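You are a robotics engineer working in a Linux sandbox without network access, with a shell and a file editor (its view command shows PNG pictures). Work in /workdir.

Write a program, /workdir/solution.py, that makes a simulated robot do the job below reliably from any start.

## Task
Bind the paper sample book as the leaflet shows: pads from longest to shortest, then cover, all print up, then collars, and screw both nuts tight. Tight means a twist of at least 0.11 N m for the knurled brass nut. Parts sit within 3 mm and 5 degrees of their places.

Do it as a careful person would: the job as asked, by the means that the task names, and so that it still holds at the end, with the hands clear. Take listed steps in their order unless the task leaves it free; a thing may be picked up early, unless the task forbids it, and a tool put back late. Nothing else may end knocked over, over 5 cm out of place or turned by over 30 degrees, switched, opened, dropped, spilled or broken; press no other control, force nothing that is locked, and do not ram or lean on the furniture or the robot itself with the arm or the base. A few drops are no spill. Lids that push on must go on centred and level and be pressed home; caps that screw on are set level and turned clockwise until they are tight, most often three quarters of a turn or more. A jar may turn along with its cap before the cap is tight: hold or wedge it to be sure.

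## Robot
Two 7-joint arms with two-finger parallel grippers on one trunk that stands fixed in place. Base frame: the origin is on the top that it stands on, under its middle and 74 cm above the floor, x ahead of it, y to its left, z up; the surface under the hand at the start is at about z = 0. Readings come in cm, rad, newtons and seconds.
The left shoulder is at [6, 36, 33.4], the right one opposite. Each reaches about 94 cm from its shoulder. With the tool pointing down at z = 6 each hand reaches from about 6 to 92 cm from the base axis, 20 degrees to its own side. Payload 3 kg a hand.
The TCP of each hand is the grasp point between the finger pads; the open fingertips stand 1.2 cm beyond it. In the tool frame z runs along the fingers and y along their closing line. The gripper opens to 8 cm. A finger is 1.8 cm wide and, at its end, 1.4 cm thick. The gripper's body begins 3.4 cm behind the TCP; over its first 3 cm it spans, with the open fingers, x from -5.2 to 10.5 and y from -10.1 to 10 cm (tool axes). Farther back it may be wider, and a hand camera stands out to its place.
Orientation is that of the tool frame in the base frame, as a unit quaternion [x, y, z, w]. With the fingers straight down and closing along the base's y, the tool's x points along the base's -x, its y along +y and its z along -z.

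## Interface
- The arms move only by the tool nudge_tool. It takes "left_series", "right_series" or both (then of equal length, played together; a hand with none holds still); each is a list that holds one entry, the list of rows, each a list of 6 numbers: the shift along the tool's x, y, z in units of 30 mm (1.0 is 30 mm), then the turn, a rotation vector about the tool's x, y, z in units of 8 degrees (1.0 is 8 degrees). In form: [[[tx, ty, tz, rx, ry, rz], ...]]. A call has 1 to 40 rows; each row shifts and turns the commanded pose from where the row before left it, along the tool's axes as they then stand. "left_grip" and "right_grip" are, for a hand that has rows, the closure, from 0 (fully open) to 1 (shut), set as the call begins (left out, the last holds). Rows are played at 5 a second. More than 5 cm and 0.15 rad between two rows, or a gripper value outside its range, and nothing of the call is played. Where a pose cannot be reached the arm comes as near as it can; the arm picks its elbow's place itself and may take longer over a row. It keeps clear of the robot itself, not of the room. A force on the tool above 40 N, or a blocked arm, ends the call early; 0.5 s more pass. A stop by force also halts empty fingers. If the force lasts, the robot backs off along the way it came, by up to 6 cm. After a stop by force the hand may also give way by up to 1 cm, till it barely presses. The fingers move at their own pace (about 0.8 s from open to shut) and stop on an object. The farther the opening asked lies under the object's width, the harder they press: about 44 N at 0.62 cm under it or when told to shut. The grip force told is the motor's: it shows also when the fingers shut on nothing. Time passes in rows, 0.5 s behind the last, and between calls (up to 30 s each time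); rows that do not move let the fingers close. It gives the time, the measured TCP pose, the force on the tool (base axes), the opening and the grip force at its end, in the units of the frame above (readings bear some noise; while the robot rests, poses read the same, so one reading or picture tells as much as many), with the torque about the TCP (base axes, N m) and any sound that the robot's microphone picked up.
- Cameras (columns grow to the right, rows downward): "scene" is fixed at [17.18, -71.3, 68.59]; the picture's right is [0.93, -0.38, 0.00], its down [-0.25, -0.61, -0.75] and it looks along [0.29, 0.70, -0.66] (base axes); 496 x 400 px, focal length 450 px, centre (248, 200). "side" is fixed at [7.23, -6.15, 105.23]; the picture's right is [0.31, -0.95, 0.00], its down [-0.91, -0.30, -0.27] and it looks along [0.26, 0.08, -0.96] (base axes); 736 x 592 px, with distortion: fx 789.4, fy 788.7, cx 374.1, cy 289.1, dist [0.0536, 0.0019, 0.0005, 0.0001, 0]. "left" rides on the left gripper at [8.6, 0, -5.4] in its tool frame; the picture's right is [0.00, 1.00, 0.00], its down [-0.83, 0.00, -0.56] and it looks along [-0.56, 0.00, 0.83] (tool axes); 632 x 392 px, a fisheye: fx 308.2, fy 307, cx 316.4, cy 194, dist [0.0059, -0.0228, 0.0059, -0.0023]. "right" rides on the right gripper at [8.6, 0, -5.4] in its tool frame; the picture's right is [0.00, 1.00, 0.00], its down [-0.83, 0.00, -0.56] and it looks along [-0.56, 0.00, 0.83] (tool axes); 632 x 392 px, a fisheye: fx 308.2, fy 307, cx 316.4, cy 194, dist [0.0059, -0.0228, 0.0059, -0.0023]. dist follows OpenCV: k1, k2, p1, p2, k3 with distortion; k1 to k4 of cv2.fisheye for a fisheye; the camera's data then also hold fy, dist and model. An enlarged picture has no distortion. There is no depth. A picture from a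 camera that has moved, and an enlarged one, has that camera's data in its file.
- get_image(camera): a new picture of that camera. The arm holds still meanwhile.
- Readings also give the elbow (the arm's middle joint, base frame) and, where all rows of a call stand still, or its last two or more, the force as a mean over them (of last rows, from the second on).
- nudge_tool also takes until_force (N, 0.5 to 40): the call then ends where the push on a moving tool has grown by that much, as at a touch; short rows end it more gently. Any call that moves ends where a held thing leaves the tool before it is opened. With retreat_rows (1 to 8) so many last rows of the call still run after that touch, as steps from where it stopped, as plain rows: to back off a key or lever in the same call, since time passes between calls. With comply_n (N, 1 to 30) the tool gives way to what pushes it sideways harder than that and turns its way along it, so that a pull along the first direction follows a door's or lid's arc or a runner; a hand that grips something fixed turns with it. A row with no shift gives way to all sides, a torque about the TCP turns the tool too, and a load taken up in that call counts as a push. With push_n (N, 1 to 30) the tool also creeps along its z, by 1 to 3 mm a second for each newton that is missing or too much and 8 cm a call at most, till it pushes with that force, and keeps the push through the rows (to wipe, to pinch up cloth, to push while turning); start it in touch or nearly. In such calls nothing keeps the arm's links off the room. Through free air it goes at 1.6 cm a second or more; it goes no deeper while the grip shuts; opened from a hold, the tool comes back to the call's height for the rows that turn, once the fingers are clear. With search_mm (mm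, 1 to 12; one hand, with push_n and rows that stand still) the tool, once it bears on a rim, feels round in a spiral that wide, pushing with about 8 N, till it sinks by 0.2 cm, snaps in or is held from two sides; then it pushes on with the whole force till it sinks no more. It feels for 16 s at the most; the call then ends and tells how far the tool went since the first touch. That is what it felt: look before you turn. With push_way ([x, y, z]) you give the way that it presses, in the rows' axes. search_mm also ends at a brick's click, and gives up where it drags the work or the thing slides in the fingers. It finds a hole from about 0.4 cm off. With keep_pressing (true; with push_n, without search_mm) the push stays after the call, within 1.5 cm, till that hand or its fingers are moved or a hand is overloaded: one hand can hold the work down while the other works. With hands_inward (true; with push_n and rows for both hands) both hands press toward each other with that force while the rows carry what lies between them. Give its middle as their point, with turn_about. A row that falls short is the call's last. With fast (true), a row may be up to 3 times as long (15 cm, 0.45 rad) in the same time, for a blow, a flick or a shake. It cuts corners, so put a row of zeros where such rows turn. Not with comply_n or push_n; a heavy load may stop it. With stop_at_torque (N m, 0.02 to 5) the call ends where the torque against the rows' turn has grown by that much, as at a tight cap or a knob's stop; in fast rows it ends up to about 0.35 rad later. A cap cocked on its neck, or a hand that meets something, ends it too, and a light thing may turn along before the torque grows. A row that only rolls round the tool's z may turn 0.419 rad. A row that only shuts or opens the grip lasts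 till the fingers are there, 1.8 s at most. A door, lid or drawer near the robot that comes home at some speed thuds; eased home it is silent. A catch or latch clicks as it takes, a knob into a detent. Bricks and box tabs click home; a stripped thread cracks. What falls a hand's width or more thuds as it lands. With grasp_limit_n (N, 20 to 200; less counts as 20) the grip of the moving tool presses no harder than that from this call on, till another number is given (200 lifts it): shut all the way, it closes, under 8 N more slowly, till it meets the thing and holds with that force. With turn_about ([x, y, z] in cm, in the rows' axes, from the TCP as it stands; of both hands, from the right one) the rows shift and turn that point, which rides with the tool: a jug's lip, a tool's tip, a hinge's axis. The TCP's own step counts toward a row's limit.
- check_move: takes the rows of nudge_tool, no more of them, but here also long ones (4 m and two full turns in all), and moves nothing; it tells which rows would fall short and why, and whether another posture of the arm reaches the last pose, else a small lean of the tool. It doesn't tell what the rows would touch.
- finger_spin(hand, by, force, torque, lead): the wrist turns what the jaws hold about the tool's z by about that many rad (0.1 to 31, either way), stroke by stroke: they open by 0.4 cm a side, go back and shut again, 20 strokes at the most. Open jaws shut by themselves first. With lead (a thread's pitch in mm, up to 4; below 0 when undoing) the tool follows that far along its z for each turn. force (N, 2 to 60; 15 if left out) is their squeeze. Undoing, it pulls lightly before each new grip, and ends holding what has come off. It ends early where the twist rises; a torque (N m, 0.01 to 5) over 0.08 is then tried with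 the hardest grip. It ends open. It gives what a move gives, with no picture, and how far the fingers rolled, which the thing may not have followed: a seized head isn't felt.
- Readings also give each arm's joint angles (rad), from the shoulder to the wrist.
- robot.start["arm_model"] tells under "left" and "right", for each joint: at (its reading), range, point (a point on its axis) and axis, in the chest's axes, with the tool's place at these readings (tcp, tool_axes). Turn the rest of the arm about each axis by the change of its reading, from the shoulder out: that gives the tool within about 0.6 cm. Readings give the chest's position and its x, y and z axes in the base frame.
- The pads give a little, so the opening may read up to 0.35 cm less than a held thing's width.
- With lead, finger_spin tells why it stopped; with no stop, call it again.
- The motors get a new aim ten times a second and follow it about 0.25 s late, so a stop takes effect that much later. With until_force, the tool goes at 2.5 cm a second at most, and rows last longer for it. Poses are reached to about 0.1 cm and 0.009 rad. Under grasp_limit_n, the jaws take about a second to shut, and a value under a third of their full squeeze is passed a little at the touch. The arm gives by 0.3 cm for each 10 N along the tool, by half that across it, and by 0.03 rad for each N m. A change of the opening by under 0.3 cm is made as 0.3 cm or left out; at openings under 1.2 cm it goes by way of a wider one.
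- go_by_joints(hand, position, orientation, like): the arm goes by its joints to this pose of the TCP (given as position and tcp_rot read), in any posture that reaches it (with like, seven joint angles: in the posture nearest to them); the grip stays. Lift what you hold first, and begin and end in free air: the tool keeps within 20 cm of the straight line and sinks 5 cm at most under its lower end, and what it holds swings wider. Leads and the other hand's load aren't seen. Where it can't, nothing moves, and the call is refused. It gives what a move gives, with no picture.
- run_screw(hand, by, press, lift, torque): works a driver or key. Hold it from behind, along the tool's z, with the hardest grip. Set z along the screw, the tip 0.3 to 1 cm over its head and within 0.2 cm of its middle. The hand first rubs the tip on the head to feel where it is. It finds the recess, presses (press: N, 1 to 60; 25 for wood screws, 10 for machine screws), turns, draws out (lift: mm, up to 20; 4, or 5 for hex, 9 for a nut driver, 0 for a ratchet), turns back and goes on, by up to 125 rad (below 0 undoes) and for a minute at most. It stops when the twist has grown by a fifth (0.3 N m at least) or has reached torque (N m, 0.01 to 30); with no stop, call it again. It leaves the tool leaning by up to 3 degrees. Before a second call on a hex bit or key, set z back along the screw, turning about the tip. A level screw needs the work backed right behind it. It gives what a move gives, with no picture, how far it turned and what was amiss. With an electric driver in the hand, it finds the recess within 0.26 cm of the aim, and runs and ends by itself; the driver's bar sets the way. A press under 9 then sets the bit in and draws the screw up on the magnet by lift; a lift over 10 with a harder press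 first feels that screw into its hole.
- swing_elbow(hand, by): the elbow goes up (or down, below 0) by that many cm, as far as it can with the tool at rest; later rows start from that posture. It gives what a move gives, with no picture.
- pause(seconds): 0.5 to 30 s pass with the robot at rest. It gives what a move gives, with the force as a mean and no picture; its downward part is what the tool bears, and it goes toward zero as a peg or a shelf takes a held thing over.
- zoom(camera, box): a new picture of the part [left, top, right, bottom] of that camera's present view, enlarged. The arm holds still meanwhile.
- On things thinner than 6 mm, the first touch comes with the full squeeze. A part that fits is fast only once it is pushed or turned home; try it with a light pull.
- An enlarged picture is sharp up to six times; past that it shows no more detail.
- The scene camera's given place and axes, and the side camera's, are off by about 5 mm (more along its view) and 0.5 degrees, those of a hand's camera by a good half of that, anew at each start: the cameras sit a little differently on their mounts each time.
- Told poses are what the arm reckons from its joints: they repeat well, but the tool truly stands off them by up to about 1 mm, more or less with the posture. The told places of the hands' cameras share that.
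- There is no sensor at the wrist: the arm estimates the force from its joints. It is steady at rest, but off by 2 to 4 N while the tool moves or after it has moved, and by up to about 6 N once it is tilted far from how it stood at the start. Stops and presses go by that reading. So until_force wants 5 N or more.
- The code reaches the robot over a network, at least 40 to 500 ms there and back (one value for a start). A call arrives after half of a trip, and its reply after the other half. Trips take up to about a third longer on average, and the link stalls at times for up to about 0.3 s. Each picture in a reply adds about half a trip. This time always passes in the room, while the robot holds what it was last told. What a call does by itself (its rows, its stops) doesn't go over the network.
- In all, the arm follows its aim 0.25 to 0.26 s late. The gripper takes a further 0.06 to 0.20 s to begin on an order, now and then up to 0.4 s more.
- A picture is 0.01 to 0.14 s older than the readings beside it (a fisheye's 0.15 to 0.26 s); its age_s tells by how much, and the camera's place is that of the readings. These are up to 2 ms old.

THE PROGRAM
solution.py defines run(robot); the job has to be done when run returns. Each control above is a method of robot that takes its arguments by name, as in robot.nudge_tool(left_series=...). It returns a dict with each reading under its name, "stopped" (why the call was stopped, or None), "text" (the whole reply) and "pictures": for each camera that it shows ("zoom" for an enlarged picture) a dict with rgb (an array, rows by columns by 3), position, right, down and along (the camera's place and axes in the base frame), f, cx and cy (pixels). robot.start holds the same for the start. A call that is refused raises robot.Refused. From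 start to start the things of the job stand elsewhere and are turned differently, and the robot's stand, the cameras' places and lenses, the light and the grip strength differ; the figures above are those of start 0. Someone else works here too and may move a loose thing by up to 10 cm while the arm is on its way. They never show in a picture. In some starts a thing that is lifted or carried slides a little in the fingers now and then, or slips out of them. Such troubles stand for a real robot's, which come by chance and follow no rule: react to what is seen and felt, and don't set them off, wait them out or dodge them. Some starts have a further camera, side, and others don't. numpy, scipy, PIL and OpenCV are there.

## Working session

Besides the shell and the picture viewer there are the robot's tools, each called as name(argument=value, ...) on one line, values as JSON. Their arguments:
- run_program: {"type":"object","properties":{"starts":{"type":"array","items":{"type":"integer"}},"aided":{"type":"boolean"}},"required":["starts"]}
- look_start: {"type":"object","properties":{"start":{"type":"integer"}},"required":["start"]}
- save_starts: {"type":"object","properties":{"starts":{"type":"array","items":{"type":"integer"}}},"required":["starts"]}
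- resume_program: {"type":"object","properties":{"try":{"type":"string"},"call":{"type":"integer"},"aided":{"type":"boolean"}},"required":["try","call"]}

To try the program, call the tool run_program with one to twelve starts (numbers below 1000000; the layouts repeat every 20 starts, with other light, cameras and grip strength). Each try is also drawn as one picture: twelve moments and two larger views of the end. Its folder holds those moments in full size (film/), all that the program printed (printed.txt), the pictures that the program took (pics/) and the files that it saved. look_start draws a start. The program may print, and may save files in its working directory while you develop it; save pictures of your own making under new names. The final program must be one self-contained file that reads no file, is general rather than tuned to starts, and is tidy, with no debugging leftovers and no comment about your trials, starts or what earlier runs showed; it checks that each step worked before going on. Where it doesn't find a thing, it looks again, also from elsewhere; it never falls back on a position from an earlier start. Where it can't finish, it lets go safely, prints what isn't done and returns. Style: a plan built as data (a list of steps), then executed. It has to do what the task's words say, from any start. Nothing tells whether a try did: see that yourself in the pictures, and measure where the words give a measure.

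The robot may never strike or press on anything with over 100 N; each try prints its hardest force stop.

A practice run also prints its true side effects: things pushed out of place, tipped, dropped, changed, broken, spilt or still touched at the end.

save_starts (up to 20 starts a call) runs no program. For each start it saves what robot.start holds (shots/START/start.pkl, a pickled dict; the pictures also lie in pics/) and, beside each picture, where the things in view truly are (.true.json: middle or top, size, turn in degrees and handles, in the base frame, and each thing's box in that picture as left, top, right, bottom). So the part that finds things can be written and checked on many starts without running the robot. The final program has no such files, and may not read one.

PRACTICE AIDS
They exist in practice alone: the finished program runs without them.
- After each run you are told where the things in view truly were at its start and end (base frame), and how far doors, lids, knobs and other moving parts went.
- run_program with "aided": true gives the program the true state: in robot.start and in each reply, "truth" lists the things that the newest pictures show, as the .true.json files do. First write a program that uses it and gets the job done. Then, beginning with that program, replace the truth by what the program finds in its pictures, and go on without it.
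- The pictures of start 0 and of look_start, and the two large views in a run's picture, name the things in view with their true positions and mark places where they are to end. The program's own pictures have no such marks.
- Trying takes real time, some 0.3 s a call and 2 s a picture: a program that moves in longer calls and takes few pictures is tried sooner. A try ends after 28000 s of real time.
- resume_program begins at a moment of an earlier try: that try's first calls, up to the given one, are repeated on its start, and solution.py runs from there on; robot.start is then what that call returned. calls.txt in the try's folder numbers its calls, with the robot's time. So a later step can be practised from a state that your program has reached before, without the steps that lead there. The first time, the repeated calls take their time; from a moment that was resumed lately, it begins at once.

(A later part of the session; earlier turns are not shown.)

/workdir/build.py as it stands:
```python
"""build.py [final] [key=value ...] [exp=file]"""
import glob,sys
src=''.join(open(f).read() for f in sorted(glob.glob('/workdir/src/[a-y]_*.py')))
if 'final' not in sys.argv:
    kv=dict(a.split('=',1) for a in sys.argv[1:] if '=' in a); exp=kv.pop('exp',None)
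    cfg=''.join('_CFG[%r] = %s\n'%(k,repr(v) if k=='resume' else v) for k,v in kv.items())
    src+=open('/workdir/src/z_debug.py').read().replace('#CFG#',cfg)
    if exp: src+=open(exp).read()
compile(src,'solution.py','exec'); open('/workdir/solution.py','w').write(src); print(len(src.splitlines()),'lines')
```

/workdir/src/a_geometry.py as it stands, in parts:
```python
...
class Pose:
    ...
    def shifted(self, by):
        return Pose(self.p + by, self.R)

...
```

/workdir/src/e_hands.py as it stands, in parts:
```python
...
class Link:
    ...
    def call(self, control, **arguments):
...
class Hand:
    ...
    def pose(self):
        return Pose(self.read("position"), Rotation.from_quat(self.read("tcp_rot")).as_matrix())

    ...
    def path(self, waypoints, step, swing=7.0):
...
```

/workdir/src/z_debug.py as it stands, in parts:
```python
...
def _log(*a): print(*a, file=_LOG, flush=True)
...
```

run_program(starts=[80,81,85,87,88,89], aided=true)

```text
start 80: the program ran to its end; ended at 1462 s after 919 calls; force stops 0; side effects: none; picture: runs/045_start80/film.png
truly, at the start (base frame, cm): back board with posts middle [29.5, 2.0, 3.9], turned -90.0 degrees; purple paper pad middle [32.2, 30.5, 1.9], turned -90.0 degrees; blue paper pad middle [40.8, -26.5, 1.9], turned -90.0 degrees; green paper pad middle [23.6, -26.5, 1.9], turned -90.0 degrees; yellow paper pad middle [49.4, 30.5, 1.9], turned -90.0 degrees; orange paper pad middle [49.4, -26.5, 1.9], turned -90.0 degrees; red paper pad middle [23.6, 30.5, 1.9], turned -90.0 degrees; pink paper pad middle [40.8, 30.5, 1.9], turned -90.0 degrees; white paper pad middle [32.2, -26.5, 1.9], turned -90.0 degrees; front cover middle [45.5, 11.7, 1.8], turned -86.0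 degrees; steel collar middle [46.7, -6.5, 1.2], turned -113.0 degrees; steel collar middle [39.5, -5.0, 0.4], turned 124.0 degrees; knurled brass nut middle [49.3, -2.6, 1.5], turned -127.0 degrees; knurled brass nut middle [49.9, 1.1, 1.5], turned 22.0 degrees; sample book leaflet middle [62.6, 2.0, 13.3], turned -90.0 degrees; left pad board middle [36.5, 30.5, 0.8], turned -90.0 degrees
truly, at the end (base frame, cm): back board with posts middle [29.2, 2.1, 3.9], turned -91.0 degrees; purple paper pad middle [29.2, 2.2, 1.0], turned -91.0 degrees; blue paper pad middle [29.2, 3.0, 1.6], turned -91.0 degrees; green paper pad middle [29.0, 3.7, 2.2], turned -92.0 degrees; yellow paper pad middle [29.1, 4.4, 2.8], turned -92.0 degrees; orange paper pad middle [29.1, 5.1, 3.4], turned -91.0 degrees; red paper pad middle [29.1, 5.8, 4.0], turned -92.0 degrees; pink paper pad middle [29.1, 6.5, 4.6], turned -92.0 degrees; white paper pad middle [29.3, 7.2, 5.2], turned -91.0 degrees; front cover middle [29.2, 7.8, 5.6], turned -91.0 degrees; steel collar middle [46.7, -6.5, 1.2], turned -113.0 degrees; steel collar middle [39.5, -5.0, 0.4], turned 124.0 degrees; knurled brass nut middle [49.3, -2.6, 1.5], turned -127.0 degrees; knurled brass nut middle [49.9, 1.1, 1.5], turned 22.0 degrees; teal t-shirt middle [43.4, -58.0, 3.0], its own corners (two of the hem, then the upper outer ends) [[35.6, -55.9, 0.2], [42.2, -60.9, 0.5], [42.1, -66.6, 0.1], [37.8, -49.1, 0.1]], the middle of its top edge [53.2, -60.5, 0.9], 18% lying open
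put on the purple pad: the purple pad slipped out of the fingers
put on the blue pad: the blue pad slipped out of the fingers
put on the yellow pad: the yellow pad slipped out of the fingers
put on the yellow pad: the right hand did not get through: it fell short
put on the red pad: the red pad slipped out of the fingers
put on the white pad: the white pad slipped out of the fingers
The book is bound and both nuts are tight.

start 81: the program ran to its end; ended at 1801 s after 945 calls; force stops 0; side effects: none; picture: runs/045_start81/film.png
truly, at the start (base frame, cm): back board with posts middle [29.5, 2.0, 3.9], turned -90.0 degrees; purple paper pad middle [32.0, 29.0, 1.9], turned -89.0 degrees; blue paper pad middle [41.2, -27.9, 1.9], turned -89.0 degrees; green paper pad middle [24.0, -28.1, 1.9], turned -89.0 degrees; yellow paper pad middle [49.2, 29.1, 1.9], turned -89.0 degrees; orange paper pad middle [49.8, -27.9, 1.9], turned -89.0 degrees; red paper pad middle [23.4, 28.9, 1.9], turned -89.0 degrees; pink paper pad middle [40.6, 29.0, 1.9], turned -89.0 degrees; white paper pad middle [32.6, -28.0, 1.9], turned -89.0 degrees; front cover middle [44.0, 10.5, 1.8], turned -90.0 degrees; steel collar middle [49.3, 14.6, 0.4], turned -59.0 degrees; steel collar middle [40.5, 0.5, 1.2], turned -143.0 degrees; knurled brass nut middle [38.8, -6.1, 0.7], turned 23.0 degrees; knurled brass nut middle [49.9, -13.3, 0.7], turned -116.0 degrees; sample book leaflet middle [62.7, 0.8, 13.3], turned -89.0 degrees; cover board middle [44.0, 2.0, 0.8], turned -90.0 degrees
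truly, at the end (base frame, cm): back board with posts middle [29.7, 2.1, 3.9], turned -91.0 degrees; purple paper pad middle [29.7, 2.3, 1.0], turned -91.0 degrees; blue paper pad middle [29.8, 3.0, 1.6], turned -91.0 degrees; green paper pad middle [29.5, 3.7, 2.2], turned -92.0 degrees; yellow paper pad middle [29.8, 4.4, 2.8], turned -90.0 degrees; orange paper pad middle [29.8, 5.1, 3.4], turned -91.0 degrees; red paper pad middle [29.8, 5.8, 4.0], turned -91.0 degrees; pink paper pad middle [29.7, 6.5, 4.6], turned -92.0 degrees; white paper pad middle [29.9, 7.2, 5.2], turned -89.0 degrees; front cover middle [29.8, 7.9, 5.6], turned -91.0 degrees; steel collar middle [49.3, 14.6, 0.4], turned -59.0 degrees; steel collar middle [39.8, 0.3, 0.7], turned -90.0 degrees; knurled brass nut middle [38.8, -6.1, 0.7], turned 23.0 degrees; knurled brass nut middle [49.9, -13.3, 0.7], turned -116.0 degrees; teal t-shirt middle [43.3, -58.0, 3.0], its own corners (two of the hem, then the upper outer ends) [[35.6, -55.9, 0.2], [42.2, -60.9, 0.5], [42.1, -66.6, 0.1], [37.8, -49.1, 0.1]], the middle of its top edge [53.2, -60.5, 0.9], 18% lying open
put on the blue pad: the blue pad slipped out of the fingers
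put on the yellow pad: the yellow pad slipped out of the fingers
put on the yellow pad: the yellow pad cannot be taken the right way round
put on the orange pad: the orange pad slipped out of the fingers
put on the white pad: the white pad slipped out of the fingers
put on the cover: the cover slipped out of the fingers
put on the cover: the cover is not to be seen
put on the cover: the fingers did not close on the cover
put on the cover: the fingers did not close on the cover
The book is bound and both nuts are tight.

start 85: the program ran to its end; ended at 326 s after 354 calls; force stops 0; side effects: pad green is still touched; picture: runs/045_start85/film.png
truly, at the start (base frame, cm): back board with posts middle [29.8, -4.4, 3.9], turned -87.0 degrees; purple paper pad middle [32.2, 25.5, 1.9], turned -90.0 degrees; blue paper pad middle [40.8, -31.5, 1.9], turned -90.0 degrees; green paper pad middle [23.6, -31.5, 1.9], turned -90.0 degrees; yellow paper pad middle [49.4, 25.5, 1.9], turned -90.0 degrees; orange paper pad middle [49.4, -31.5, 1.9], turned -90.0 degrees; red paper pad middle [23.6, 25.5, 1.9], turned -90.0 degrees; pink paper pad middle [40.8, 25.5, 1.9], turned -90.0 degrees; white paper pad middle [32.2, -31.5, 1.9], turned -90.0 degrees; front cover middle [44.8, 6.1, 1.8], turned -93.0 degrees; steel collar middle [47.0, -9.2, 1.2], turned -62.0 degrees; steel collar middle [41.1, -5.0, 1.2], turned -103.0 degrees; knurled brass nut middle [40.8, -17.9, 0.7], turned 9.0 degrees; knurled brass nut middle [47.9, -17.6, 0.7], turned 100.0 degrees; sample book leaflet middle [62.6, -3.0, 13.3], turned -90.0 degrees; right pad board middle [36.5, -31.5, 0.8], turned -90.0 degrees
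truly, at the end (base frame, cm): back board with posts middle [29.8, -4.5, 3.9], turned -86.0 degrees; purple paper pad middle [29.8, -4.3, 1.0], turned -86.0 degrees; blue paper pad middle [29.7, -3.6, 1.6], turned -86.0 degrees; green paper pad middle [23.8, -31.5, 1.9], turned -91.0 degrees; yellow paper pad middle [49.5, 25.5, 1.9], turned -90.0 degrees; orange paper pad middle [49.4, -31.5, 1.9], turned -90.0 degrees; red paper pad middle [23.6, 25.5, 1.9], turned -90.0 degrees; pink paper pad middle [40.8, 25.5, 1.9], turned -90.0 degrees; white paper pad middle [32.2, -31.5, 1.9], turned -90.0 degrees; front cover middle [44.8, 6.1, 1.8], turned -93.0 degrees; steel collar middle [47.0, -9.2, 1.2], turned -62.0 degrees; steel collar middle [41.1, -5.0, 1.2], turned -103.0 degrees; knurled brass nut middle [40.8, -17.9, 0.7], turned 9.0 degrees; knurled brass nut middle [47.9, -17.6, 0.7], turned 100.0 degrees; right pad board middle [36.5, -31.5, 0.8], turned -90.0 degrees; green work mat middle [29.8, -4.4, 0.2], turned -87.0 degrees
put on the purple pad: the purple pad slipped out of the fingers
put on the green pad: the green pad slipped out of the fingers
put on the green pad: the left hand did not get through: it fell short
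put on the green pad: the left hand did not get through: it fell short
put on the green pad: the left hand did not get through: it fell short
put on the green pad: the left hand did not get through: it fell short
put on the green pad: the left hand did not get through: it fell short
put on the green pad: the left hand did not get through: it fell short
put on the green pad: the left hand did not get through: it fell short
take the hands away: the left hand did not get through: it fell short
take the hands away: the left hand did not get through: it fell short
take the hands away: the left hand did not get through: it fell short
take the hands away: the left hand did not get through: it fell short
take the hands away: the left hand did not get through: it fell short
take the hands away: the left hand did not get through: it fell short
take the hands away: the left hand did not get through: it fell short
take the hands away: the left hand did not get through: it fell short
Not done: put on the green pad; put on the yellow pad; put on the orange pad; put on the red pad; put on the pink pad; put on the white pad; put on the cover; put on the first collar; put on the second collar; put on the first nut; put on the second nut; run the first nut down; run the second nut down; tighten the first nut; tighten the second nut; take the hands away

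start 87: the program ran to its end; ended at 1250 s after 753 calls; force stops 0; side effects: none; picture: runs/045_start87/film.png
truly, at the start (base frame, cm): back board with posts middle [29.5, 2.0, 3.9], turned -90.0 degrees; purple paper pad middle [32.2, 30.5, 1.9], turned -90.0 degrees; blue paper pad middle [40.8, -26.5, 1.9], turned -90.0 degrees; green paper pad middle [23.6, -26.5, 1.9], turned -90.0 degrees; yellow paper pad middle [49.4, 30.5, 1.9], turned -90.0 degrees; orange paper pad middle [49.4, -26.5, 1.9], turned -90.0 degrees; red paper pad middle [23.6, 30.5, 1.9], turned -90.0 degrees; pink paper pad middle [40.8, 30.5, 1.9], turned -90.0 degrees; white paper pad middle [32.2, -26.5, 1.9], turned -90.0 degrees; front cover middle [44.0, 10.5, 1.8], turned -90.0 degrees; steel collar middle [49.8, -2.1, 0.4], turned 172.0 degrees; steel collar middle [40.4, -4.1, 1.2], turned 21.0 degrees; knurled brass nut middle [47.3, -10.5, 1.5], turned 164.0 degrees; knurled brass nut middle [39.0, -12.5, 0.7], turned -130.0 degrees; sample book leaflet middle [62.6, 2.0, 13.3], turned -90.0 degrees; cover board middle [44.0, 2.0, 0.8], turned -90.0 degrees
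truly, at the end (base frame, cm): back board with posts middle [29.5, 2.1, 3.9], turned -91.0 degrees; purple paper pad middle [29.5, 2.3, 1.0], turned -91.0 degrees; blue paper pad middle [29.6, 3.0, 1.6], turned -91.0 degrees; green paper pad middle [29.6, 3.7, 2.2], turned -91.0 degrees; yellow paper pad middle [29.6, 4.4, 2.8], turned -91.0 degrees; orange paper pad middle [29.6, 5.1, 3.4], turned -90.0 degrees; red paper pad middle [29.7, 5.8, 4.0], turned -89.0 degrees; pink paper pad middle [29.6, 6.5, 4.6], turned -91.0 degrees; white paper pad middle [29.6, 7.2, 5.2], turned -91.0 degrees; front cover middle [29.6, 7.9, 5.6], turned -91.0 degrees; steel collar middle [49.8, -2.1, 0.4], turned 172.0 degrees; steel collar middle [40.4, -4.1, 1.2], turned 21.0 degrees; knurled brass nut middle [47.3, -10.5, 1.5], turned 164.0 degrees; knurled brass nut middle [39.0, -12.5, 0.7], turned -130.0 degrees; teal t-shirt middle [43.4, -58.0, 3.0], its own corners (two of the hem, then the upper outer ends) [[35.6, -55.9, 0.2], [42.2, -60.9, 0.5], [42.1, -66.6, 0.1], [37.8, -49.1, 0.1]], the middle of its top edge [53.2, -60.5, 0.9], 18% lying open
put on the purple pad: the purple pad slipped out of the fingers
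put on the orange pad: the orange pad slipped out of the fingers
put on the pink pad: the pink pad slipped out of the fingers
The book is bound and both nuts are tight.

start 88: the program ran to its end; ended at 1286 s after 697 calls; force stops 0; side effects: none; picture: runs/045_start88/film.png
truly, at the start (base frame, cm): back board with posts middle [29.5, 2.0, 3.9], turned -90.0 degrees; purple paper pad middle [32.2, 30.5, 1.9], turned -90.0 degrees; blue paper pad middle [40.8, -26.5, 1.9], turned -90.0 degrees; green paper pad middle [23.6, -26.5, 1.9], turned -90.0 degrees; yellow paper pad middle [49.4, 30.5, 1.9], turned -90.0 degrees; orange paper pad middle [49.4, -26.5, 1.9], turned -90.0 degrees; red paper pad middle [23.6, 30.5, 1.9], turned -90.0 degrees; pink paper pad middle [40.8, 30.5, 1.9], turned -90.0 degrees; white paper pad middle [32.2, -26.5, 1.9], turned -90.0 degrees; front cover middle [44.0, 10.5, 1.8], turned -90.0 degrees; steel collar middle [47.1, -10.8, 1.2], turned -109.0 degrees; steel collar middle [49.6, 7.9, 0.4], turned -107.0 degrees; knurled brass nut middle [39.2, 0.2, 0.7], turned 68.0 degrees; knurled brass nut middle [38.9, -11.8, 0.7], turned -88.0 degrees; sample book leaflet middle [62.6, 2.0, 13.3], turned -90.0 degrees; left pad board middle [36.5, 30.5, 0.8], turned -90.0 degrees
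truly, at the end (base frame, cm): back board with posts middle [29.6, 2.2, 3.9], turned -89.0 degrees; purple paper pad middle [29.5, 2.4, 1.0], turned -89.0 degrees; blue paper pad middle [29.6, 3.0, 1.6], turned -88.0 degrees; green paper pad middle [29.5, 3.8, 2.2], turned -88.0 degrees; yellow paper pad middle [29.7, 4.5, 2.8], turned -87.0 degrees; orange paper pad middle [29.7, 5.2, 3.4], turned -88.0 degrees; red paper pad middle [29.6, 5.8, 4.0], turned -88.0 degrees; pink paper pad middle [29.6, 6.6, 4.6], turned -87.0 degrees; white paper pad middle [29.6, 7.3, 5.2], turned -87.0 degrees; front cover middle [29.5, 8.0, 5.6], turned -89.0 degrees; steel collar middle [47.1, -10.8, 1.2], turned -109.0 degrees; steel collar middle [49.6, 7.9, 0.4], turned -107.0 degrees; knurled brass nut middle [39.2, 0.2, 0.7], turned 68.0 degrees; knurled brass nut middle [38.9, -11.8, 0.7], turned -88.0 degrees; teal t-shirt middle [43.4, -58.0, 3.0], its own corners (two of the hem, then the upper outer ends) [[35.6, -55.9, 0.2], [42.2, -60.9, 0.5], [42.1, -66.6, 0.1], [37.8, -49.1, 0.1]], the middle of its top edge [53.2, -60.5, 0.9], 18% lying open
put on the purple pad: the purple pad slipped out of the fingers
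put on the blue pad: the blue pad slipped out of the fingers
put on the yellow pad: the yellow pad slipped out of the fingers
put on the orange pad: the orange pad slipped out of the fingers
put on the red pad: the red pad slipped out of the fingers
put on the cover: the cover slipped out of the fingers
The book is bound and both nuts are tight.

start 89: the program ran to its end; ended at 1498 s after 823 calls; force stops 0; side effects: none; picture: runs/045_start89/film.png
truly, at the start (base frame, cm): back board with posts middle [29.5, 2.0, 3.9], turned -90.0 degrees; purple paper pad middle [32.2, 30.5, 1.9], turned -90.0 degrees; blue paper pad middle [40.8, -26.5, 1.9], turned -90.0 degrees; green paper pad middle [23.6, -26.5, 1.9], turned -90.0 degrees; yellow paper pad middle [49.4, 30.5, 1.9], turned -90.0 degrees; orange paper pad middle [49.4, -26.5, 1.9], turned -90.0 degrees; red paper pad middle [23.6, 30.5, 1.9], turned -90.0 degrees; pink paper pad middle [40.8, 30.5, 1.9], turned -90.0 degrees; white paper pad middle [32.2, -26.5, 1.9], turned -90.0 degrees; front cover middle [45.2, 10.3, 1.8], turned -90.0 degrees; steel collar middle [38.4, -11.1, 0.4], turned -98.0 degrees; steel collar middle [46.6, -5.4, 1.2], turned 165.0 degrees; knurled brass nut middle [39.6, 1.5, 0.7], turned 142.0 degrees; knurled brass nut middle [48.5, -2.0, 1.5], turned 17.0 degrees; sample book leaflet middle [62.6, 2.0, 13.3], turned -90.0 degrees; cover board middle [45.2, 1.8, 0.8], turned -90.0 degrees
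truly, at the end (base frame, cm): back board with posts middle [29.4, 2.2, 3.9], turned -90.0 degrees; purple paper pad middle [29.3, 2.4, 1.0], turned -90.0 degrees; blue paper pad middle [29.3, 3.2, 1.6], turned -90.0 degrees; green paper pad middle [29.2, 3.8, 2.2], turned -91.0 degrees; yellow paper pad middle [29.2, 4.5, 2.8], turned -91.0 degrees; orange paper pad middle [29.3, 5.3, 3.4], turned -90.0 degrees; red paper pad middle [29.4, 5.9, 4.0], turned -90.0 degrees; pink paper pad middle [29.4, 6.6, 4.6], turned -90.0 degrees; white paper pad middle [29.3, 7.3, 5.2], turned -90.0 degrees; front cover middle [29.3, 8.0, 5.6], turned -90.0 degrees; steel collar middle [38.4, -11.1, 0.4], turned -98.0 degrees; steel collar middle [46.6, -5.4, 1.2], turned 165.0 degrees; knurled brass nut middle [39.6, 1.5, 0.7], turned 142.0 degrees; knurled brass nut middle [48.5, -2.0, 1.5], turned 17.0 degrees; teal t-shirt middle [43.4, -58.0, 3.0], its own corners (two of the hem, then the upper outer ends) [[35.6, -55.9, 0.2], [42.2, -60.9, 0.5], [42.1, -66.6, 0.1], [37.8, -49.1, 0.1]], the middle of its top edge [53.2, -60.5, 0.9], 18% lying open
put on the purple pad: the purple pad slipped out of the fingers
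put on the yellow pad: the yellow pad slipped out of the fingers
put on the orange pad: the orange pad slipped out of the fingers
put on the red pad: the red pad slipped out of the fingers
put on the cover: the cover slipped out of the fingers
The book is bound and both nuts are tight.
```

```bash
cd /workdir && n=$(grep -n "STEP 3" runs/045_start85/log.txt | cut -d: -f1); tail -n +$n runs/045_start85/log.txt | grep -v boards | head -60 | cut -c1-260
```

```text
== STEP 3 put on the green pad calls 128 clock 216 real 296
  #130 l travel<return_to<survey t219.9 r296 [23.99 -0.05 29.93] y0 p-0 o7.22/0 F[-2 -0 0] M[-0.07 -0.10 0.07]    [0.35 -0.54 0.72 2.56 0.40 1.03 0.79]
  #131 l open<survey<add_sheet t221.2 r297 [23.98 -0.03 29.94] y0 p-0 o1.51/0 F[-0 0 1] M[-0.10 0.03 0.07]    
  fit035 match_posts<find_book<survey s0.76 [29.31 4.42 7.40] y93.7 T0.0 0.1s 
  survey036 5.9s m[29.8 -4.3]94 p[36.6 -31.3]0 p[36.4 25.6]0 c[44.5 -2.2]88 l[60.2 -2.8]-90 book [29.14 4.35 7.40] 93.7
  fit037 sheet<find_sheet<add_sheet<action s0.74 [23.81 -31.56 1.65] y90.2 T0.9 0.4s vs green paper  [0.21 -0.06 -0.25] y-90 T0
    holes 0.96 print True alone 0.74
  fit038 refine<find_sheet<add_sheet s0.74 [23.81 -31.57 1.65] y90.2 T0.9 0.1s vs green paper  [0.21 -0.07 -0.25] y-90 T0
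  refined green pad 0.72 [23.75 -31.33 1.90] y90.1 T0.0
  chk-no reaches<can_reach<reachable hort: row 3, 4 (row 3: the arm would meet the robot's body; short by 2.4 cm and 0.0 rad;
  chk-no reaches<can_reach<reachable hort: row 3, 4 (row 3: the arm would meet the robot's body; short by 2.7 cm and 0.0 rad;
  chk-no reaches<can_reach<reachable hort: row 3, 4 (row 3: the arm would meet the robot's body; short by 1.9 cm and 0.0 rad;
  chk-no reaches<can_reach<reachable hort: row 3, 4 (row 3: the arm would meet the robot's body; short by 2.2 cm and 0.0 rad;
  chk-no reaches<can_reach<reachable hort: row 3, 4 (row 3: the arm would meet the robot's body; short by 2.7 cm and 0.0 rad;
  chk-no reaches<can_reach<reachable hort: row 2, 3, 4 (row 2: the arm is stretched; short by 3.4 cm and 0.14 rad; no clear p
  chk-no reaches<can_reach<reachable hort: row 2, 3, 4 (row 2: the arm is stretched; short by 1.0 cm and 0.035 rad; no clear 
  chk-no reaches<can_reach<reachable hort: row 3, 4 (row 3: the arm would meet the robot's body; short by 1.5 cm and 0.0 rad;
  chk-no reaches<can_reach<reachable hort: row 3, 4 (row 3: the arm would meet the robot's body; short by 2.8 cm and 0.0 rad;
  chk-no reaches<can_reach<reachable hort: row 3, 4 (row 3: the arm would meet the robot's body; short by 1.7 cm and 0.0 rad;
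  chk-no reaches<can_reach<reachable hort: row 2, 3, 4 (row 2: the arm is stretched; short by 2.8 cm and 0.122 rad; no clear 
  chk-no reaches<can_reach<reachable hort: row 2, 3, 4 (row 2: the arm is stretched; short by 6.5 cm and 0.279 rad; no clear 
  chk-no reaches<can_reach<reachable hort: row 2, 3, 4 (row 2: the arm is stretched; short by 4.6 cm and 0.192 rad; no clear 
  chk-no reaches<can_reach<reachable hort: row 3, 4 (row 3: the arm would meet the robot's body; short by 2.1 cm and 0.0 rad;
  chk-no reaches<can_reach<reachable hort: row 3, 4 (row 3: the arm would meet the robot's body; short by 2.6 cm and 0.0 rad;
  chk-no reaches<can_reach<reachable hort: row 2, 3, 4 (row 2: the arm is stretched; short by 5.9 cm and 0.262 rad; no clear 
  chk-no reaches<can_reach<reachable hort: row 3, 4 (row 3: the arm would meet the robot's body; short by 0.5 cm and 0.0 rad;
  chk-no reaches<can_reach<reachable hort: row 2, 3, 4 (row 2: the arm is stretched; short by 7.7 cm and 0.314 rad; no clear 
  chk-no reaches<can_reach<reachable hort: row 3, 4 (row 3: the arm would meet the robot's body; short by 1.1 cm and 0.0 rad;
  chk-no reaches<can_reach<reachable hort: row 3, 4, 5 (row 3: the arm is stretched; short by 9.2 cm and 0.419 rad; no clear 
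  chk-no reaches<can_reach<reachable hort: row 3, 4, 5 (row 3: the arm is stretched; short by 10.8 cm and 0.471 rad; no clear
  chk-no reaches<can_reach<reachable hort: row 3, 4 (row 3: the arm would meet the robot's body; short by 1.7 cm and 0.0 rad;
  chk-no reaches<can_reach<reachable hort: row 3, 4 (row 3: the arm would meet the robot's body; short by 2.3 cm and 0.0 rad;
  chk-no reaches<can_reach<reachable hort: row 3, 4, 5 (row 3: the arm is stretched; short by 8.6 cm and 0.401 rad; no clear 
  grasp 12.5s left green pad None
  chk-no reaches<can_reach<reachable hort: row 3, 4 (row 3: the arm would meet the robot's body; short by 2.6 cm and 0.0 rad;
  chk-no reaches<can_reach<reachable hort: row 2, 3, 4 (row 2: the arm would meet the robot's body; short by 1.9 cm and 0.07 
  chk-no reaches<can_reach<reachable hort: row 3, 4 (row 3: the arm would meet the robot's body; short by 2.3 cm and 0.0 rad;
  chk-no reaches<can_reach<reachable hort: row 2, 3, 4 (row 2: the arm would meet the robot's body; short by 1.5 cm and 0.052
  chk-no reaches<can_reach<reachable hort: row 3, 4 (row 3: the arm would meet the other arm; short by 6.3 cm and 0.0 rad; no
  chk-no reaches<can_reach<reachable hort: row 3, 4 (row 3: the arm would meet the other arm; short by 7.1 cm and 0.0 rad; no
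  chk-no reaches<can_reach<reachable hort: row 3, 4 (row 3: the arm would meet the robot's body; short by 2.7 cm and 0.0 rad;
  chk-no reaches<can_reach<reachable hort: row 3, 4 (row 3: the arm would meet the other arm; short by 6.0 cm and 0.0 rad; no
  chk-no reaches<can_reach<reachable hort: row 3, 4 (row 3: the arm would meet the robot's body; short by 2.2 cm and 0.0 rad;
  chk-no reaches<can_reach<reachable hort: row 2, 3, 4 (row 2: the arm would meet the robot's body; short by 4.6 cm and 0.192
  chk-no reaches<can_reach<reachable hort: row 3, 4 (row 3: the arm would meet the robot's body; short by 1.8 cm and 0.0 rad;
  chk-no reaches<can_reach<reachable hort: row 2, 3, 4 (row 2: the arm would meet the robot's body; short by 4.1 cm and 0.175
  chk-no reaches<can_reach<reachable hort: row 3, 4 (row 3: the arm would meet the robot's body; short by 2.7 cm and 0.0 rad;
  chk-no reaches<can_reach<reachable hort: row 2, 3, 4 (row 2: the arm is stretched; short by 4.0 cm and 0.175 rad; no clear 
  chk-no reaches<can_reach<reachable hort: row 3, 4 (row 3: the arm would meet the other arm; short by 0.8 cm and 0.0 rad; no
  chk-no reaches<can_reach<reachable hort: row 2, 3, 4 (row 2: the arm is stretched; short by 3.1 cm and 0.14 rad; no clear p
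  grasp 6.7s left green pad ('cost 0.65', '[1.51 0.00 0.72]', 'pitch 30', '[0.50 0.00 -0.87]', 7.0)
  #178 l travel<pick_up<carry_aside t238.3 r323 [23.77 -29.86 6.07] y90 p30 o7.02/0 F[0 -0 -0] M[-0.02 0.02 0.02]    [1.20 0.74 0.20 1.92 0.82 -0.02 2.07]
  fit039 refine<last_look<pick_up s0.79 [23.55 -31.51 1.81] y90.1 T0.5 0.1s vs green paper  [-0.05 -0.01 -0.09] y-90 T0
  refined green pad 0.79 [23.55 -31.51 1.90] y90.1 T0.0
  chk-no reaches<pick_up<carry_aside hort: row 1 (row 1: the arm would meet the robot's body; short by 2.9 cm and 0.0 rad; no
  chk-no reaches<can_reach<reachable hort: row 5, 6 (row 5: the arm would meet the robot's body; short by 2.9 cm and 0.0 rad;
  chk-no reaches<can_reach<reachable hort: row 4, 5, 6 (row 4: the arm is stretched; short by 2.8 cm and 0.663 rad; no clear 
  chk-no reaches<can_reach<reachable hort: row 1, 2, 3 (row 1: the arm would meet the other arm; short by 8.8 cm and 0.244 ra
  chk-no reaches<can_reach<reachable hort: row 5, 6 (row 5: the arm would meet the robot's body; short by 2.6 cm and 0.0 rad;
  chk-no reaches<can_reach<reachable hort: row 5, 6 (row 5: the arm would meet the robot's body; short by 2.5 cm and 0.0 rad;
```

View /workdir/runs/045_start85/film.png

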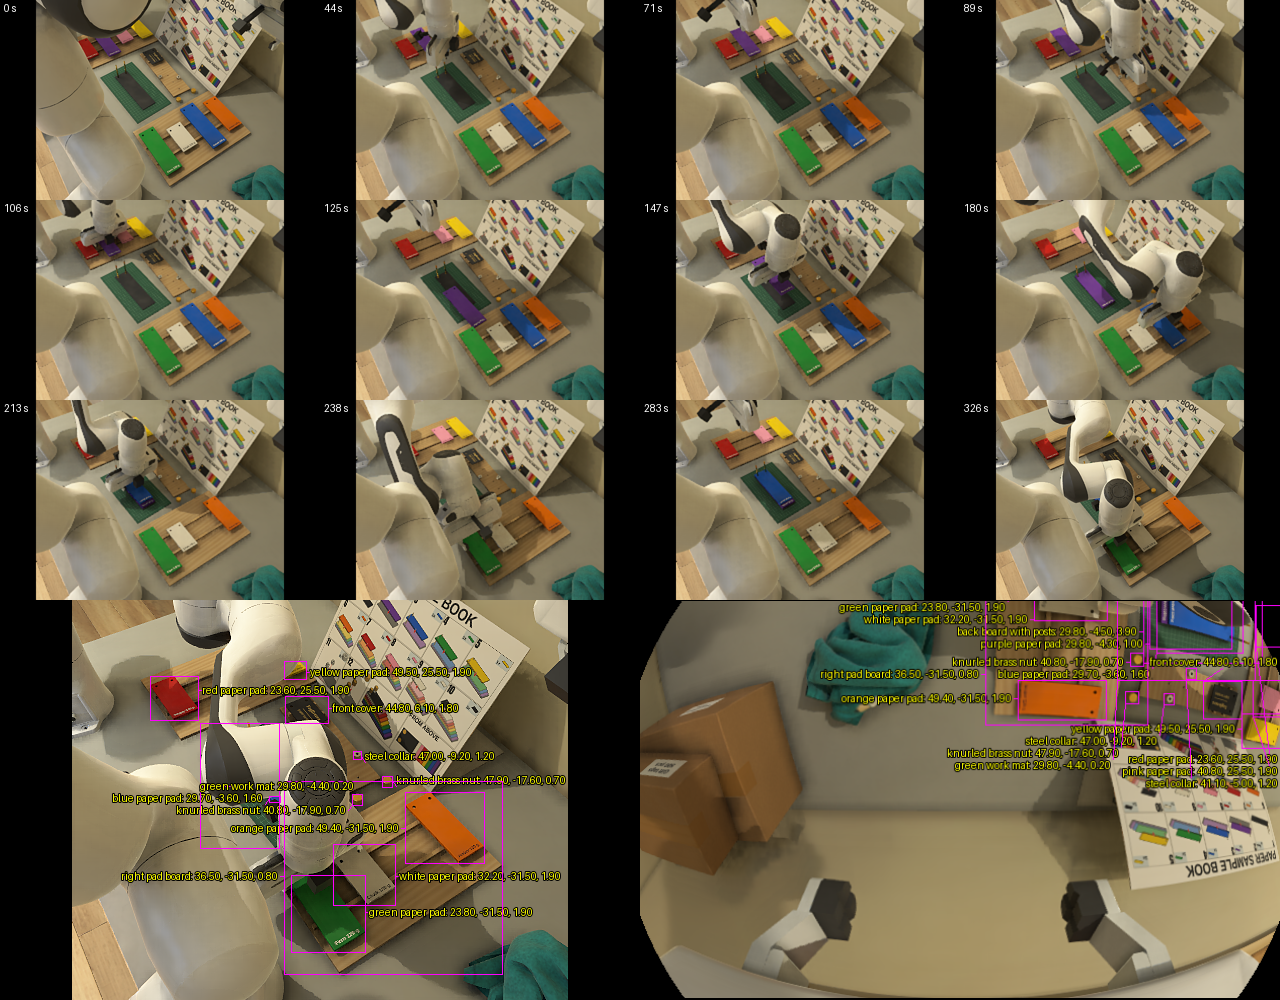

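```bash
cd /workdir && n=$(grep -n "STEP 3" runs/045_start85/log.txt | cut -d: -f1); tail -n +$n runs/045_start85/log.txt | grep -vE "boards|can_reach" | tail -n +10 | head -70 | cut -c1-230
```

```text
  grasp 12.5s left green pad None
  grasp 6.7s left green pad ('cost 0.65', '[1.51 0.00 0.72]', 'pitch 30', '[0.50 0.00 -0.87]', 7.0)
  #178 l travel<pick_up<carry_aside t238.3 r323 [23.77 -29.86 6.07] y90 p30 o7.02/0 F[0 -0 -0] M[-0.02 0.02 0.02]    [1.20 0.74 0.20 1.92 0.82 -0.02 2.07]
  fit039 refine<last_look<pick_up s0.79 [23.55 -31.51 1.81] y90.1 T0.5 0.1s vs green paper  [-0.05 -0.01 -0.09] y-90 T0
  refined green pad 0.79 [23.55 -31.51 1.90] y90.1 T0.0
  chk-no reaches<pick_up<carry_aside hort: row 1 (row 1: the arm would meet the robot's body; short by 2.9 cm and 0.0 rad; no
  grasp 9.5s left green pad ('cost 0.90', '[1.64 0.00 0.72]', 'pitch 40', '[0.64 0.00 -0.77]', 7.0)
  #225 l travel<pick_up<carry_aside t248.9 r334 [23.61 -29.89 6.06] y90 p40 o7.02/0 F[-1 -0 -0] M[-0.03 -0.08 0.09]    [0.71 0.96 0.79 1.92 0.87 -0.37 1.67]
  fit040 refine<last_look<pick_up s0.95 [23.52 -31.50 1.83] y90.0 T0.4 0.0s vs green paper  [-0.08 -0.00 -0.07] y-90 T0
  refined green pad 0.95 [23.52 -31.48 1.90] y90.0 T0.0
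  #228 l settle<take<pick_up t250.7 r336 [23.59 -29.91 4.25] y90 p40 o7.02/0 F[-0 1 0] M[-0.10 0.04 0.04]    
  #229 l feel<take<pick_up t254.8 r338 [23.57 -29.89 2.28] y90 p40 o7.02/0 F[-1 0 2] M[-0.05 -0.27 0.03]    
  #230 l take<pick_up<carry_aside t255.7 r339 [23.53 -29.87 2.52] y90 p40 o7.02/0 F[0 -0 -1] M[-0.10 -0.09 -0.07]    
  #231 l close<grip<take t257.2 r340 [23.53 -29.89 2.55] y90 p40 o5.54/28 F[0 -0 -1] M[-0.13 -0.10 -0.08]    
  #232 l lift<pick_up<carry_aside t258.7 r341 [23.61 -29.88 6.01] y90 p40 o3.74/0 F[-1 1 -0] M[-0.22 -0.13 0.15] STOP stopped in row 5 (left hand): the held thing left the tool; the commanded pose is now the    
!! SETBACK the green pad slipped out of the fingers
  #234 l rise<clear_hands t262.1 r343 [23.60 -29.89 13.94] y90 p40 o0.00/20 F[-2 1 0] M[-0.06 -0.14 0.15]    
  chk-no reaches<travel<return_to hort: row 1, 2 (row 1: joint 5, 6 at its end (1 is at the shoulder); short by 8.8 cm and
  chk-no reaches<travel<return_to hort: row 2, 3, 4 (row 2: joint 5, 6 at its end (1 is at the shoulder); short by 8.9 cm 
  chk-no reaches<travel<return_to hort: row 2, 3, 4 (row 2: joint 5, 6 at its end (1 is at the shoulder); short by 10.1 cm
  chk-no reaches<travel<return_to hort: row 1, 2, 3, 4 (row 1: joint 6 at its end (1 is at the shoulder); short by 0.4 cm 
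  chk-no reaches<travel<return_to hort: row 2, 3, 4 (row 2: joint 5, 6 at its end (1 is at the shoulder); short by 15.2 cm
  chk-no reaches<travel<return_to hort: row 1, 2, 3, 4 (row 1: joint 5, 6 at its end (1 is at the shoulder); short by 1.7 
  chk-no reaches<travel<return_to hort: row 2, 3, 4 (row 2: joint 5, 6 at its end (1 is at the shoulder); short by 8.0 cm 
  chk-no reaches<travel<return_to hort: row 2, 3, 4 (row 2: joint 5, 6 at its end (1 is at the shoulder); short by 10.4 cm
  chk-no reaches<travel<return_to hort: row 1, 2, 3, 4 (row 1: joint 5, 6 at its end (1 is at the shoulder); short by 8.4 
  chk-no reaches<travel<return_to hort: row 1, 2, 3, 4 (row 1: joint 6 at its end (1 is at the shoulder); short by 0.4 cm 
!! SETBACK the left hand has no clear way
  chk-no reaches<rise<return_to hort: row 1 (row 1: joint 5, 6 at its end (1 is at the shoulder); short by 1.7 cm and 0.
  #247 l rise<return_to<survey t268.2 r348 [23.63 -29.91 26.98] y90 p40 o0.00/20 F[-2 1 0] M[-0.29 -0.12 0.17]    
  #248 l keep_posture<return_to<survey t271.9 r350 [24.01 0.04 29.99] y-0 p0 o0.00/20 F[0 0 -0] M[-0.14 -0.11 0.38]    [0.53 -0.47 0.56 2.57 0.29 1.00 0.87]
  #249 l open<survey<add_sheet t273.0 r351 [24.00 0.01 29.98] y0 p-0 o1.51/0 F[-0 -1 1] M[0.06 -0.16 0.23]    
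  fit041 match_posts<find_book<survey s0.75 [29.29 4.48 7.40] y93.8 T0.0 0.2s 
  survey042 10.6s m[29.8 -4.3]94 p[36.6 -31.3]0 p[36.4 25.7]0 c[44.5 -2.1]88 l[60.2 -2.7]-90 book [29.14 4.35 7.40] 93.7
  fit043 sheet<find_sheet<add_sheet<action s0.72 [23.87 -31.40 1.67] y90.7 T1.0 0.4s vs green paper  [0.17 0.00 -0.23] y-90 T0
    holes 0.97 print True alone 0.72
  fit044 refine<find_sheet<add_sheet s0.72 [23.87 -31.39 1.69] y90.7 T1.0 0.1s vs green paper  [0.17 0.01 -0.21] y-90 T0
  refined green pad 0.72 [23.83 -31.19 1.90] y90.7 T0.0
  grasp 12.7s left green pad None
  grasp 13.6s left green pad ('cost 1.70', '[5.13 0.00 0.58]', 'pitch 10', '[0.17 0.00 -0.98]', 7.0)
  #313 l travel<pick_up<carry_aside t293.7 r384 [23.92 -26.08 5.97] y-89 p10 o7.05/0 F[-2 -1 -1] M[-0.06 -0.25 0.14]    [0.84 0.85 0.55 1.63 -0.55 1.00 0.07]
  fit045 refine<last_look<pick_up s0.80 [23.66 -31.49 1.79] y90.7 T0.2 0.1s vs green paper  [-0.04 -0.09 -0.11] y-90 T0
  refined green pad 0.79 [23.66 -31.49 1.90] y90.7 T0.0
  #316 l settle<take<pick_up t295.5 r385 [23.70 -26.39 4.20] y-89 p10 o7.05/0 F[-1 1 -1] M[-0.09 -0.22 0.21]    
  #317 l settle<take<pick_up t296.6 r386 [23.71 -26.38 4.21] y-89 p10 o7.05/0 F[-1 1 -1] M[-0.10 -0.25 0.20]    
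  #318 l settle<take<pick_up t297.7 r387 [23.71 -26.38 4.21] y-89 p10 o7.05/0 F[-1 1 -1] M[-0.11 -0.26 0.20]    
  #319 l settle<take<pick_up t298.7 r387 [23.71 -26.38 4.21] y-89 p10 o7.05/0 F[-1 1 -1] M[-0.06 -0.26 0.21]    
  #320 l settle<take<pick_up t301.3 r389 [23.70 -26.36 4.22] y-89 p10 o7.05/0 F[0 -1 -1] M[0.04 0.02 0.09]    
  #321 l settle<take<pick_up t302.4 r389 [23.67 -26.36 4.21] y-89 p10 o7.05/0 F[0 -1 -1] M[0.06 0.04 0.10]    
  #322 l settle<take<pick_up t303.4 r390 [23.67 -26.36 4.21] y-89 p10 o7.05/0 F[0 -0 -1] M[0.06 0.06 0.11]    
  #323 l feel<take<pick_up t307.5 r392 [23.78 -26.39 2.17] y-89 p10 o7.05/0 F[-2 -0 0] M[-0.16 -0.10 0.07]    
  #324 l take<pick_up<carry_aside t308.4 r392 [23.76 -26.40 2.57] y-89 p10 o7.05/0 F[-1 1 -2] M[-0.18 -0.18 0.18]    
  #325 l close<grip<take t310.2 r394 [23.76 -26.40 2.54] y-89 p10 o5.54/28 F[-1 1 -2] M[-0.14 -0.17 0.17]    
  #326 l lift<pick_up<carry_aside t311.0 r395 [23.76 -26.40 2.54] y-89 p10 o5.54/28 F[-1 1 -2] M[-0.17 -0.17 0.19]    
!! SETBACK the left hand did not get through: it fell short
  #328 l rise<clear_hands t312.1 r396 [23.76 -26.40 2.54] y-89 p10 o5.54/28 F[-0 1 -2] M[-0.17 -0.16 0.18]    
!! SETBACK the left hand did not get through: it fell short
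  #330 l rise<clear_hands t313.1 r397 [23.76 -26.40 2.54] y-89 p10 o5.54/28 F[-1 1 -2] M[-0.20 -0.22 0.16]    
!! SETBACK the left hand did not get through: it fell short
  #332 l rise<clear_hands t314.1 r398 [23.76 -26.40 2.54] y-89 p10 o5.54/28 F[-1 1 -2] M[-0.15 -0.17 0.15]    
!! SETBACK the left hand did not get through: it fell short
  #334 l rise<clear_hands t315.2 r400 [23.76 -26.40 2.54] y-89 p10 o5.54/29 F[-1 1 -2] M[-0.13 -0.18 0.16]    
!! SETBACK the left hand did not get through: it fell short
  #336 l rise<clear_hands t316.2 r401 [23.76 -26.40 2.54] y-89 p10 o5.54/28 F[-1 1 -2] M[-0.15 -0.18 0.17]    
!! SETBACK the left hand did not get through: it fell short
  #338 l rise<clear_hands t317.3 r402 [23.76 -26.40 2.54] y-89 p10 o5.54/28 F[-1 1 -2] M[-0.18 -0.18 0.16]    
!! SETBACK the left hand did not get through: it fell short
== STEP 18 take the hands away calls 338 clock 317 real 403
  #340 l rise<clear_hands<withdraw t318.3 r403 [23.76 -26.40 2.54] y-89 p10 o5.54/28 F[-1 1 -2] M[-0.17 -0.19 0.19]    
!! SETBACK the left hand did not get through: it fell short
```

```bash
cd /workdir && sed -n 322,328p runs/045_start85/calls.txt; cat > exp/stuck.py <<'E'

def _experiment(b):
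    h = b.left; h.link.reading = h.link.robot.start; h.aim = h.pose
    def show(tag, r): _log(tag, ' | '.join(l for l in r['text'].splitlines() if not l.startswith(('right_', 'chest', 'clock')))[:900])
    def chk(tag, goal):
        rows, _ = h.rows(h.path([goal], 0.8)); _log('CHK', tag, h.link.call('check_move', left_series=[rows])['text'][:500])
    def go(tag, goal):
        rows, _ = h.rows(h.path([goal], 0.8)); r = h.link.call('nudge_tool', left_series=[rows]); show('GO ' + tag, r); h.aim = h.pose
    for tag, d in (('up', 3.5 * Z), ('up+x', 3.5 * Z + X), ('up+y', 3.5 * Z + Y), ('x', X), ('-x', -X)): chk(tag, h.aim.shifted(d))
    go('up', h.aim.shifted(3.5 * Z))
    go('up+x', h.aim.shifted(1.0 * Z + 0.5 * X))
    if h.pose.p[2] < 3:
        try: show('ELBOW', h.link.call('swing_elbow', hand='left', by=3))
        except Setback: pass
        h.aim = h.pose
    go('up', h.aim.shifted(3.5 * Z))
E
python3 build.py resume=045_start85/state03.pkl exp=exp/stuck.py
```

```text
322 303.4 s nudge_tool
323 307.5 s nudge_tool
324 308.4 s nudge_tool
325 310.2 s nudge_tool
326 311.0 s nudge_tool
327 311.2 s check_move
328 312.1 s nudge_tool
2083 lines
```

resume_program(try="045_start85", call=325, aided=true)

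```text
start 85: the program ran to its end; ended at 315 s after 8 calls; force stops 0; side effects: pad green is still touched; picture: runs/046_start85/film.png
truly, at the start (base frame, cm): back board with posts middle [29.8, -4.4, 3.9], turned -87.0 degrees; purple paper pad middle [32.2, 25.5, 1.9], turned -90.0 degrees; blue paper pad middle [40.8, -31.5, 1.9], turned -90.0 degrees; green paper pad middle [23.6, -31.5, 1.9], turned -90.0 degrees; yellow paper pad middle [49.4, 25.5, 1.9], turned -90.0 degrees; orange paper pad middle [49.4, -31.5, 1.9], turned -90.0 degrees; red paper pad middle [23.6, 25.5, 1.9], turned -90.0 degrees; pink paper pad middle [40.8, 25.5, 1.9], turned -90.0 degrees; white paper pad middle [32.2, -31.5, 1.9], turned -90.0 degrees; front cover middle [44.8, 6.1, 1.8], turned -93.0 degrees; steel collar middle [47.0, -9.2, 1.2], turned -62.0 degrees; steel collar middle [41.1, -5.0, 1.2], turned -103.0 degrees; knurled brass nut middle [40.8, -17.9, 0.7], turned 9.0 degrees; knurled brass nut middle [47.9, -17.6, 0.7], turned 100.0 degrees; sample book leaflet middle [62.6, -3.0, 13.3], turned -90.0 degrees; right pad board middle [36.5, -31.5, 0.8], turned -90.0 degrees
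truly, at the end (base frame, cm): back board with posts middle [29.8, -4.5, 3.9], turned -86.0 degrees; purple paper pad middle [29.8, -4.3, 1.0], turned -86.0 degrees; blue paper pad middle [29.7, -3.6, 1.6], turned -86.0 degrees; green paper pad middle [24.2, -31.5, 6.4], turned -91.0 degrees; yellow paper pad middle [49.5, 25.5, 1.9], turned -90.0 degrees; orange paper pad middle [49.4, -31.5, 1.9], turned -90.0 degrees; red paper pad middle [23.6, 25.5, 1.9], turned -90.0 degrees; pink paper pad middle [40.8, 25.5, 1.9], turned -90.0 degrees; white paper pad middle [32.2, -31.5, 1.9], turned -90.0 degrees; front cover middle [44.8, 6.1, 1.8], turned -93.0 degrees; steel collar middle [47.0, -9.2, 1.2], turned -62.0 degrees; steel collar middle [41.1, -5.0, 1.2], turned -103.0 degrees; knurled brass nut middle [40.8, -17.9, 0.7], turned 9.0 degrees; knurled brass nut middle [47.9, -17.6, 0.7], turned 100.0 degrees; right pad board middle [36.5, -31.5, 0.8], turned -90.0 degrees; green work mat middle [29.8, -4.4, 0.2], turned -87.0 degrees
```

```bash
cd /workdir && cat runs/046_start85/log.txt | cut -c1-1000
```

```text
  chk-no chk hort: row 1, 2 (row 1: the arm would meet the robot's body; short by 0.7 cm and 0.0 rad;
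CHK up left hand would fall short: row 1, 2 (row 1: the arm would meet the robot's body; short by 0.7 cm and 0.0 rad; another posture of the arm reaches the last pose)
CHK up+x every row is in reach
CHK up+y every row is in reach
CHK x every row is in reach
  chk-no chk hort: row 1, 2 (row 1: the arm would meet the robot's body; short by 0.5 cm and 0.0 rad;
CHK -x left hand would fall short: row 1, 2 (row 1: the arm would meet the robot's body; short by 0.5 cm and 0.0 rad; no clear posture reaches the last pose from here; it does with the tool turned by [0.0, 0.262, 0.052] rad about the base axes)
  #134 l go t311.9 r-0 [23.77 -26.40 2.53] y-89 p10 o5.54/28 F[-1 1 -2] M[-0.18 -0.17 0.16]    
GO up left_position: [23.77, -26.4, 2.53] | left_tcp_rot: [0.699, 0.71, 0.062, -0.062] | left_force: [-0.6, 0.9, -1.6] | left_moment: [-0.18, -0.17, 0.16] | left_opening: 5.54 | left_gripper_force: 28.2 | left_joint angles: [0.377, 1.703, 1.492, 1.531, -1.641, 1.651, 0.361] | left_elbow: [32.0, 16.9, 28.6] | left hand out of reach, approached as far as the arm can: row 1 (row 1: the arm would meet the robot's body; short by 0.7 cm and 0.0 rad) | left joints allow a turn about the tool's z of: [2.269, 0.0]
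  #135 l go t312.9 r1 [24.21 -26.36 3.60] y-89 p10 o5.54/28 F[-1 -0 -2] M[0.00 -0.04 0.20]    
GO up+x left_position: [24.21, -26.36, 3.6] | left_tcp_rot: [0.699, 0.71, 0.062, -0.062] | left_force: [-0.8, -0.5, -2.0] | left_moment: [0.0, -0.04, 0.2] | left_opening: 5.54 | left_gripper_force: 28.2 | left_joint angles: [0.377, 1.628, 1.449, 1.532, -1.566, 1.611, 0.358] | left_elbow: [32.29, 16.8, 30.61] | left joints allow a turn about the tool's z of: [2.269, 0.0]
  #136 l go t314.6 r3 [24.22 -26.37 7.05] y-89 p10 o5.54/28 F[-2 1 -2] M[-0.18 -0.07 0.21]    
GO up left_position: [24.22, -26.37, 7.05] | left_tcp_rot: [0.699, 0.71, 0.062, -0.062] | left_force: [-1.5, 0.8, -2.0] | left_moment: [-0.18, -0.07, 0.21] | left_opening: 5.54 | left_gripper_force: 27.9 | left_joint angles: [0.386, 1.459, 1.374, 1.552, -1.393, 1.541, 0.353] | left_elbow: [32.2, 16.62, 35.28] | left joints allow a turn about the tool's z of: [2.269, 0.0]
== END real 3 rss 95 MB
```

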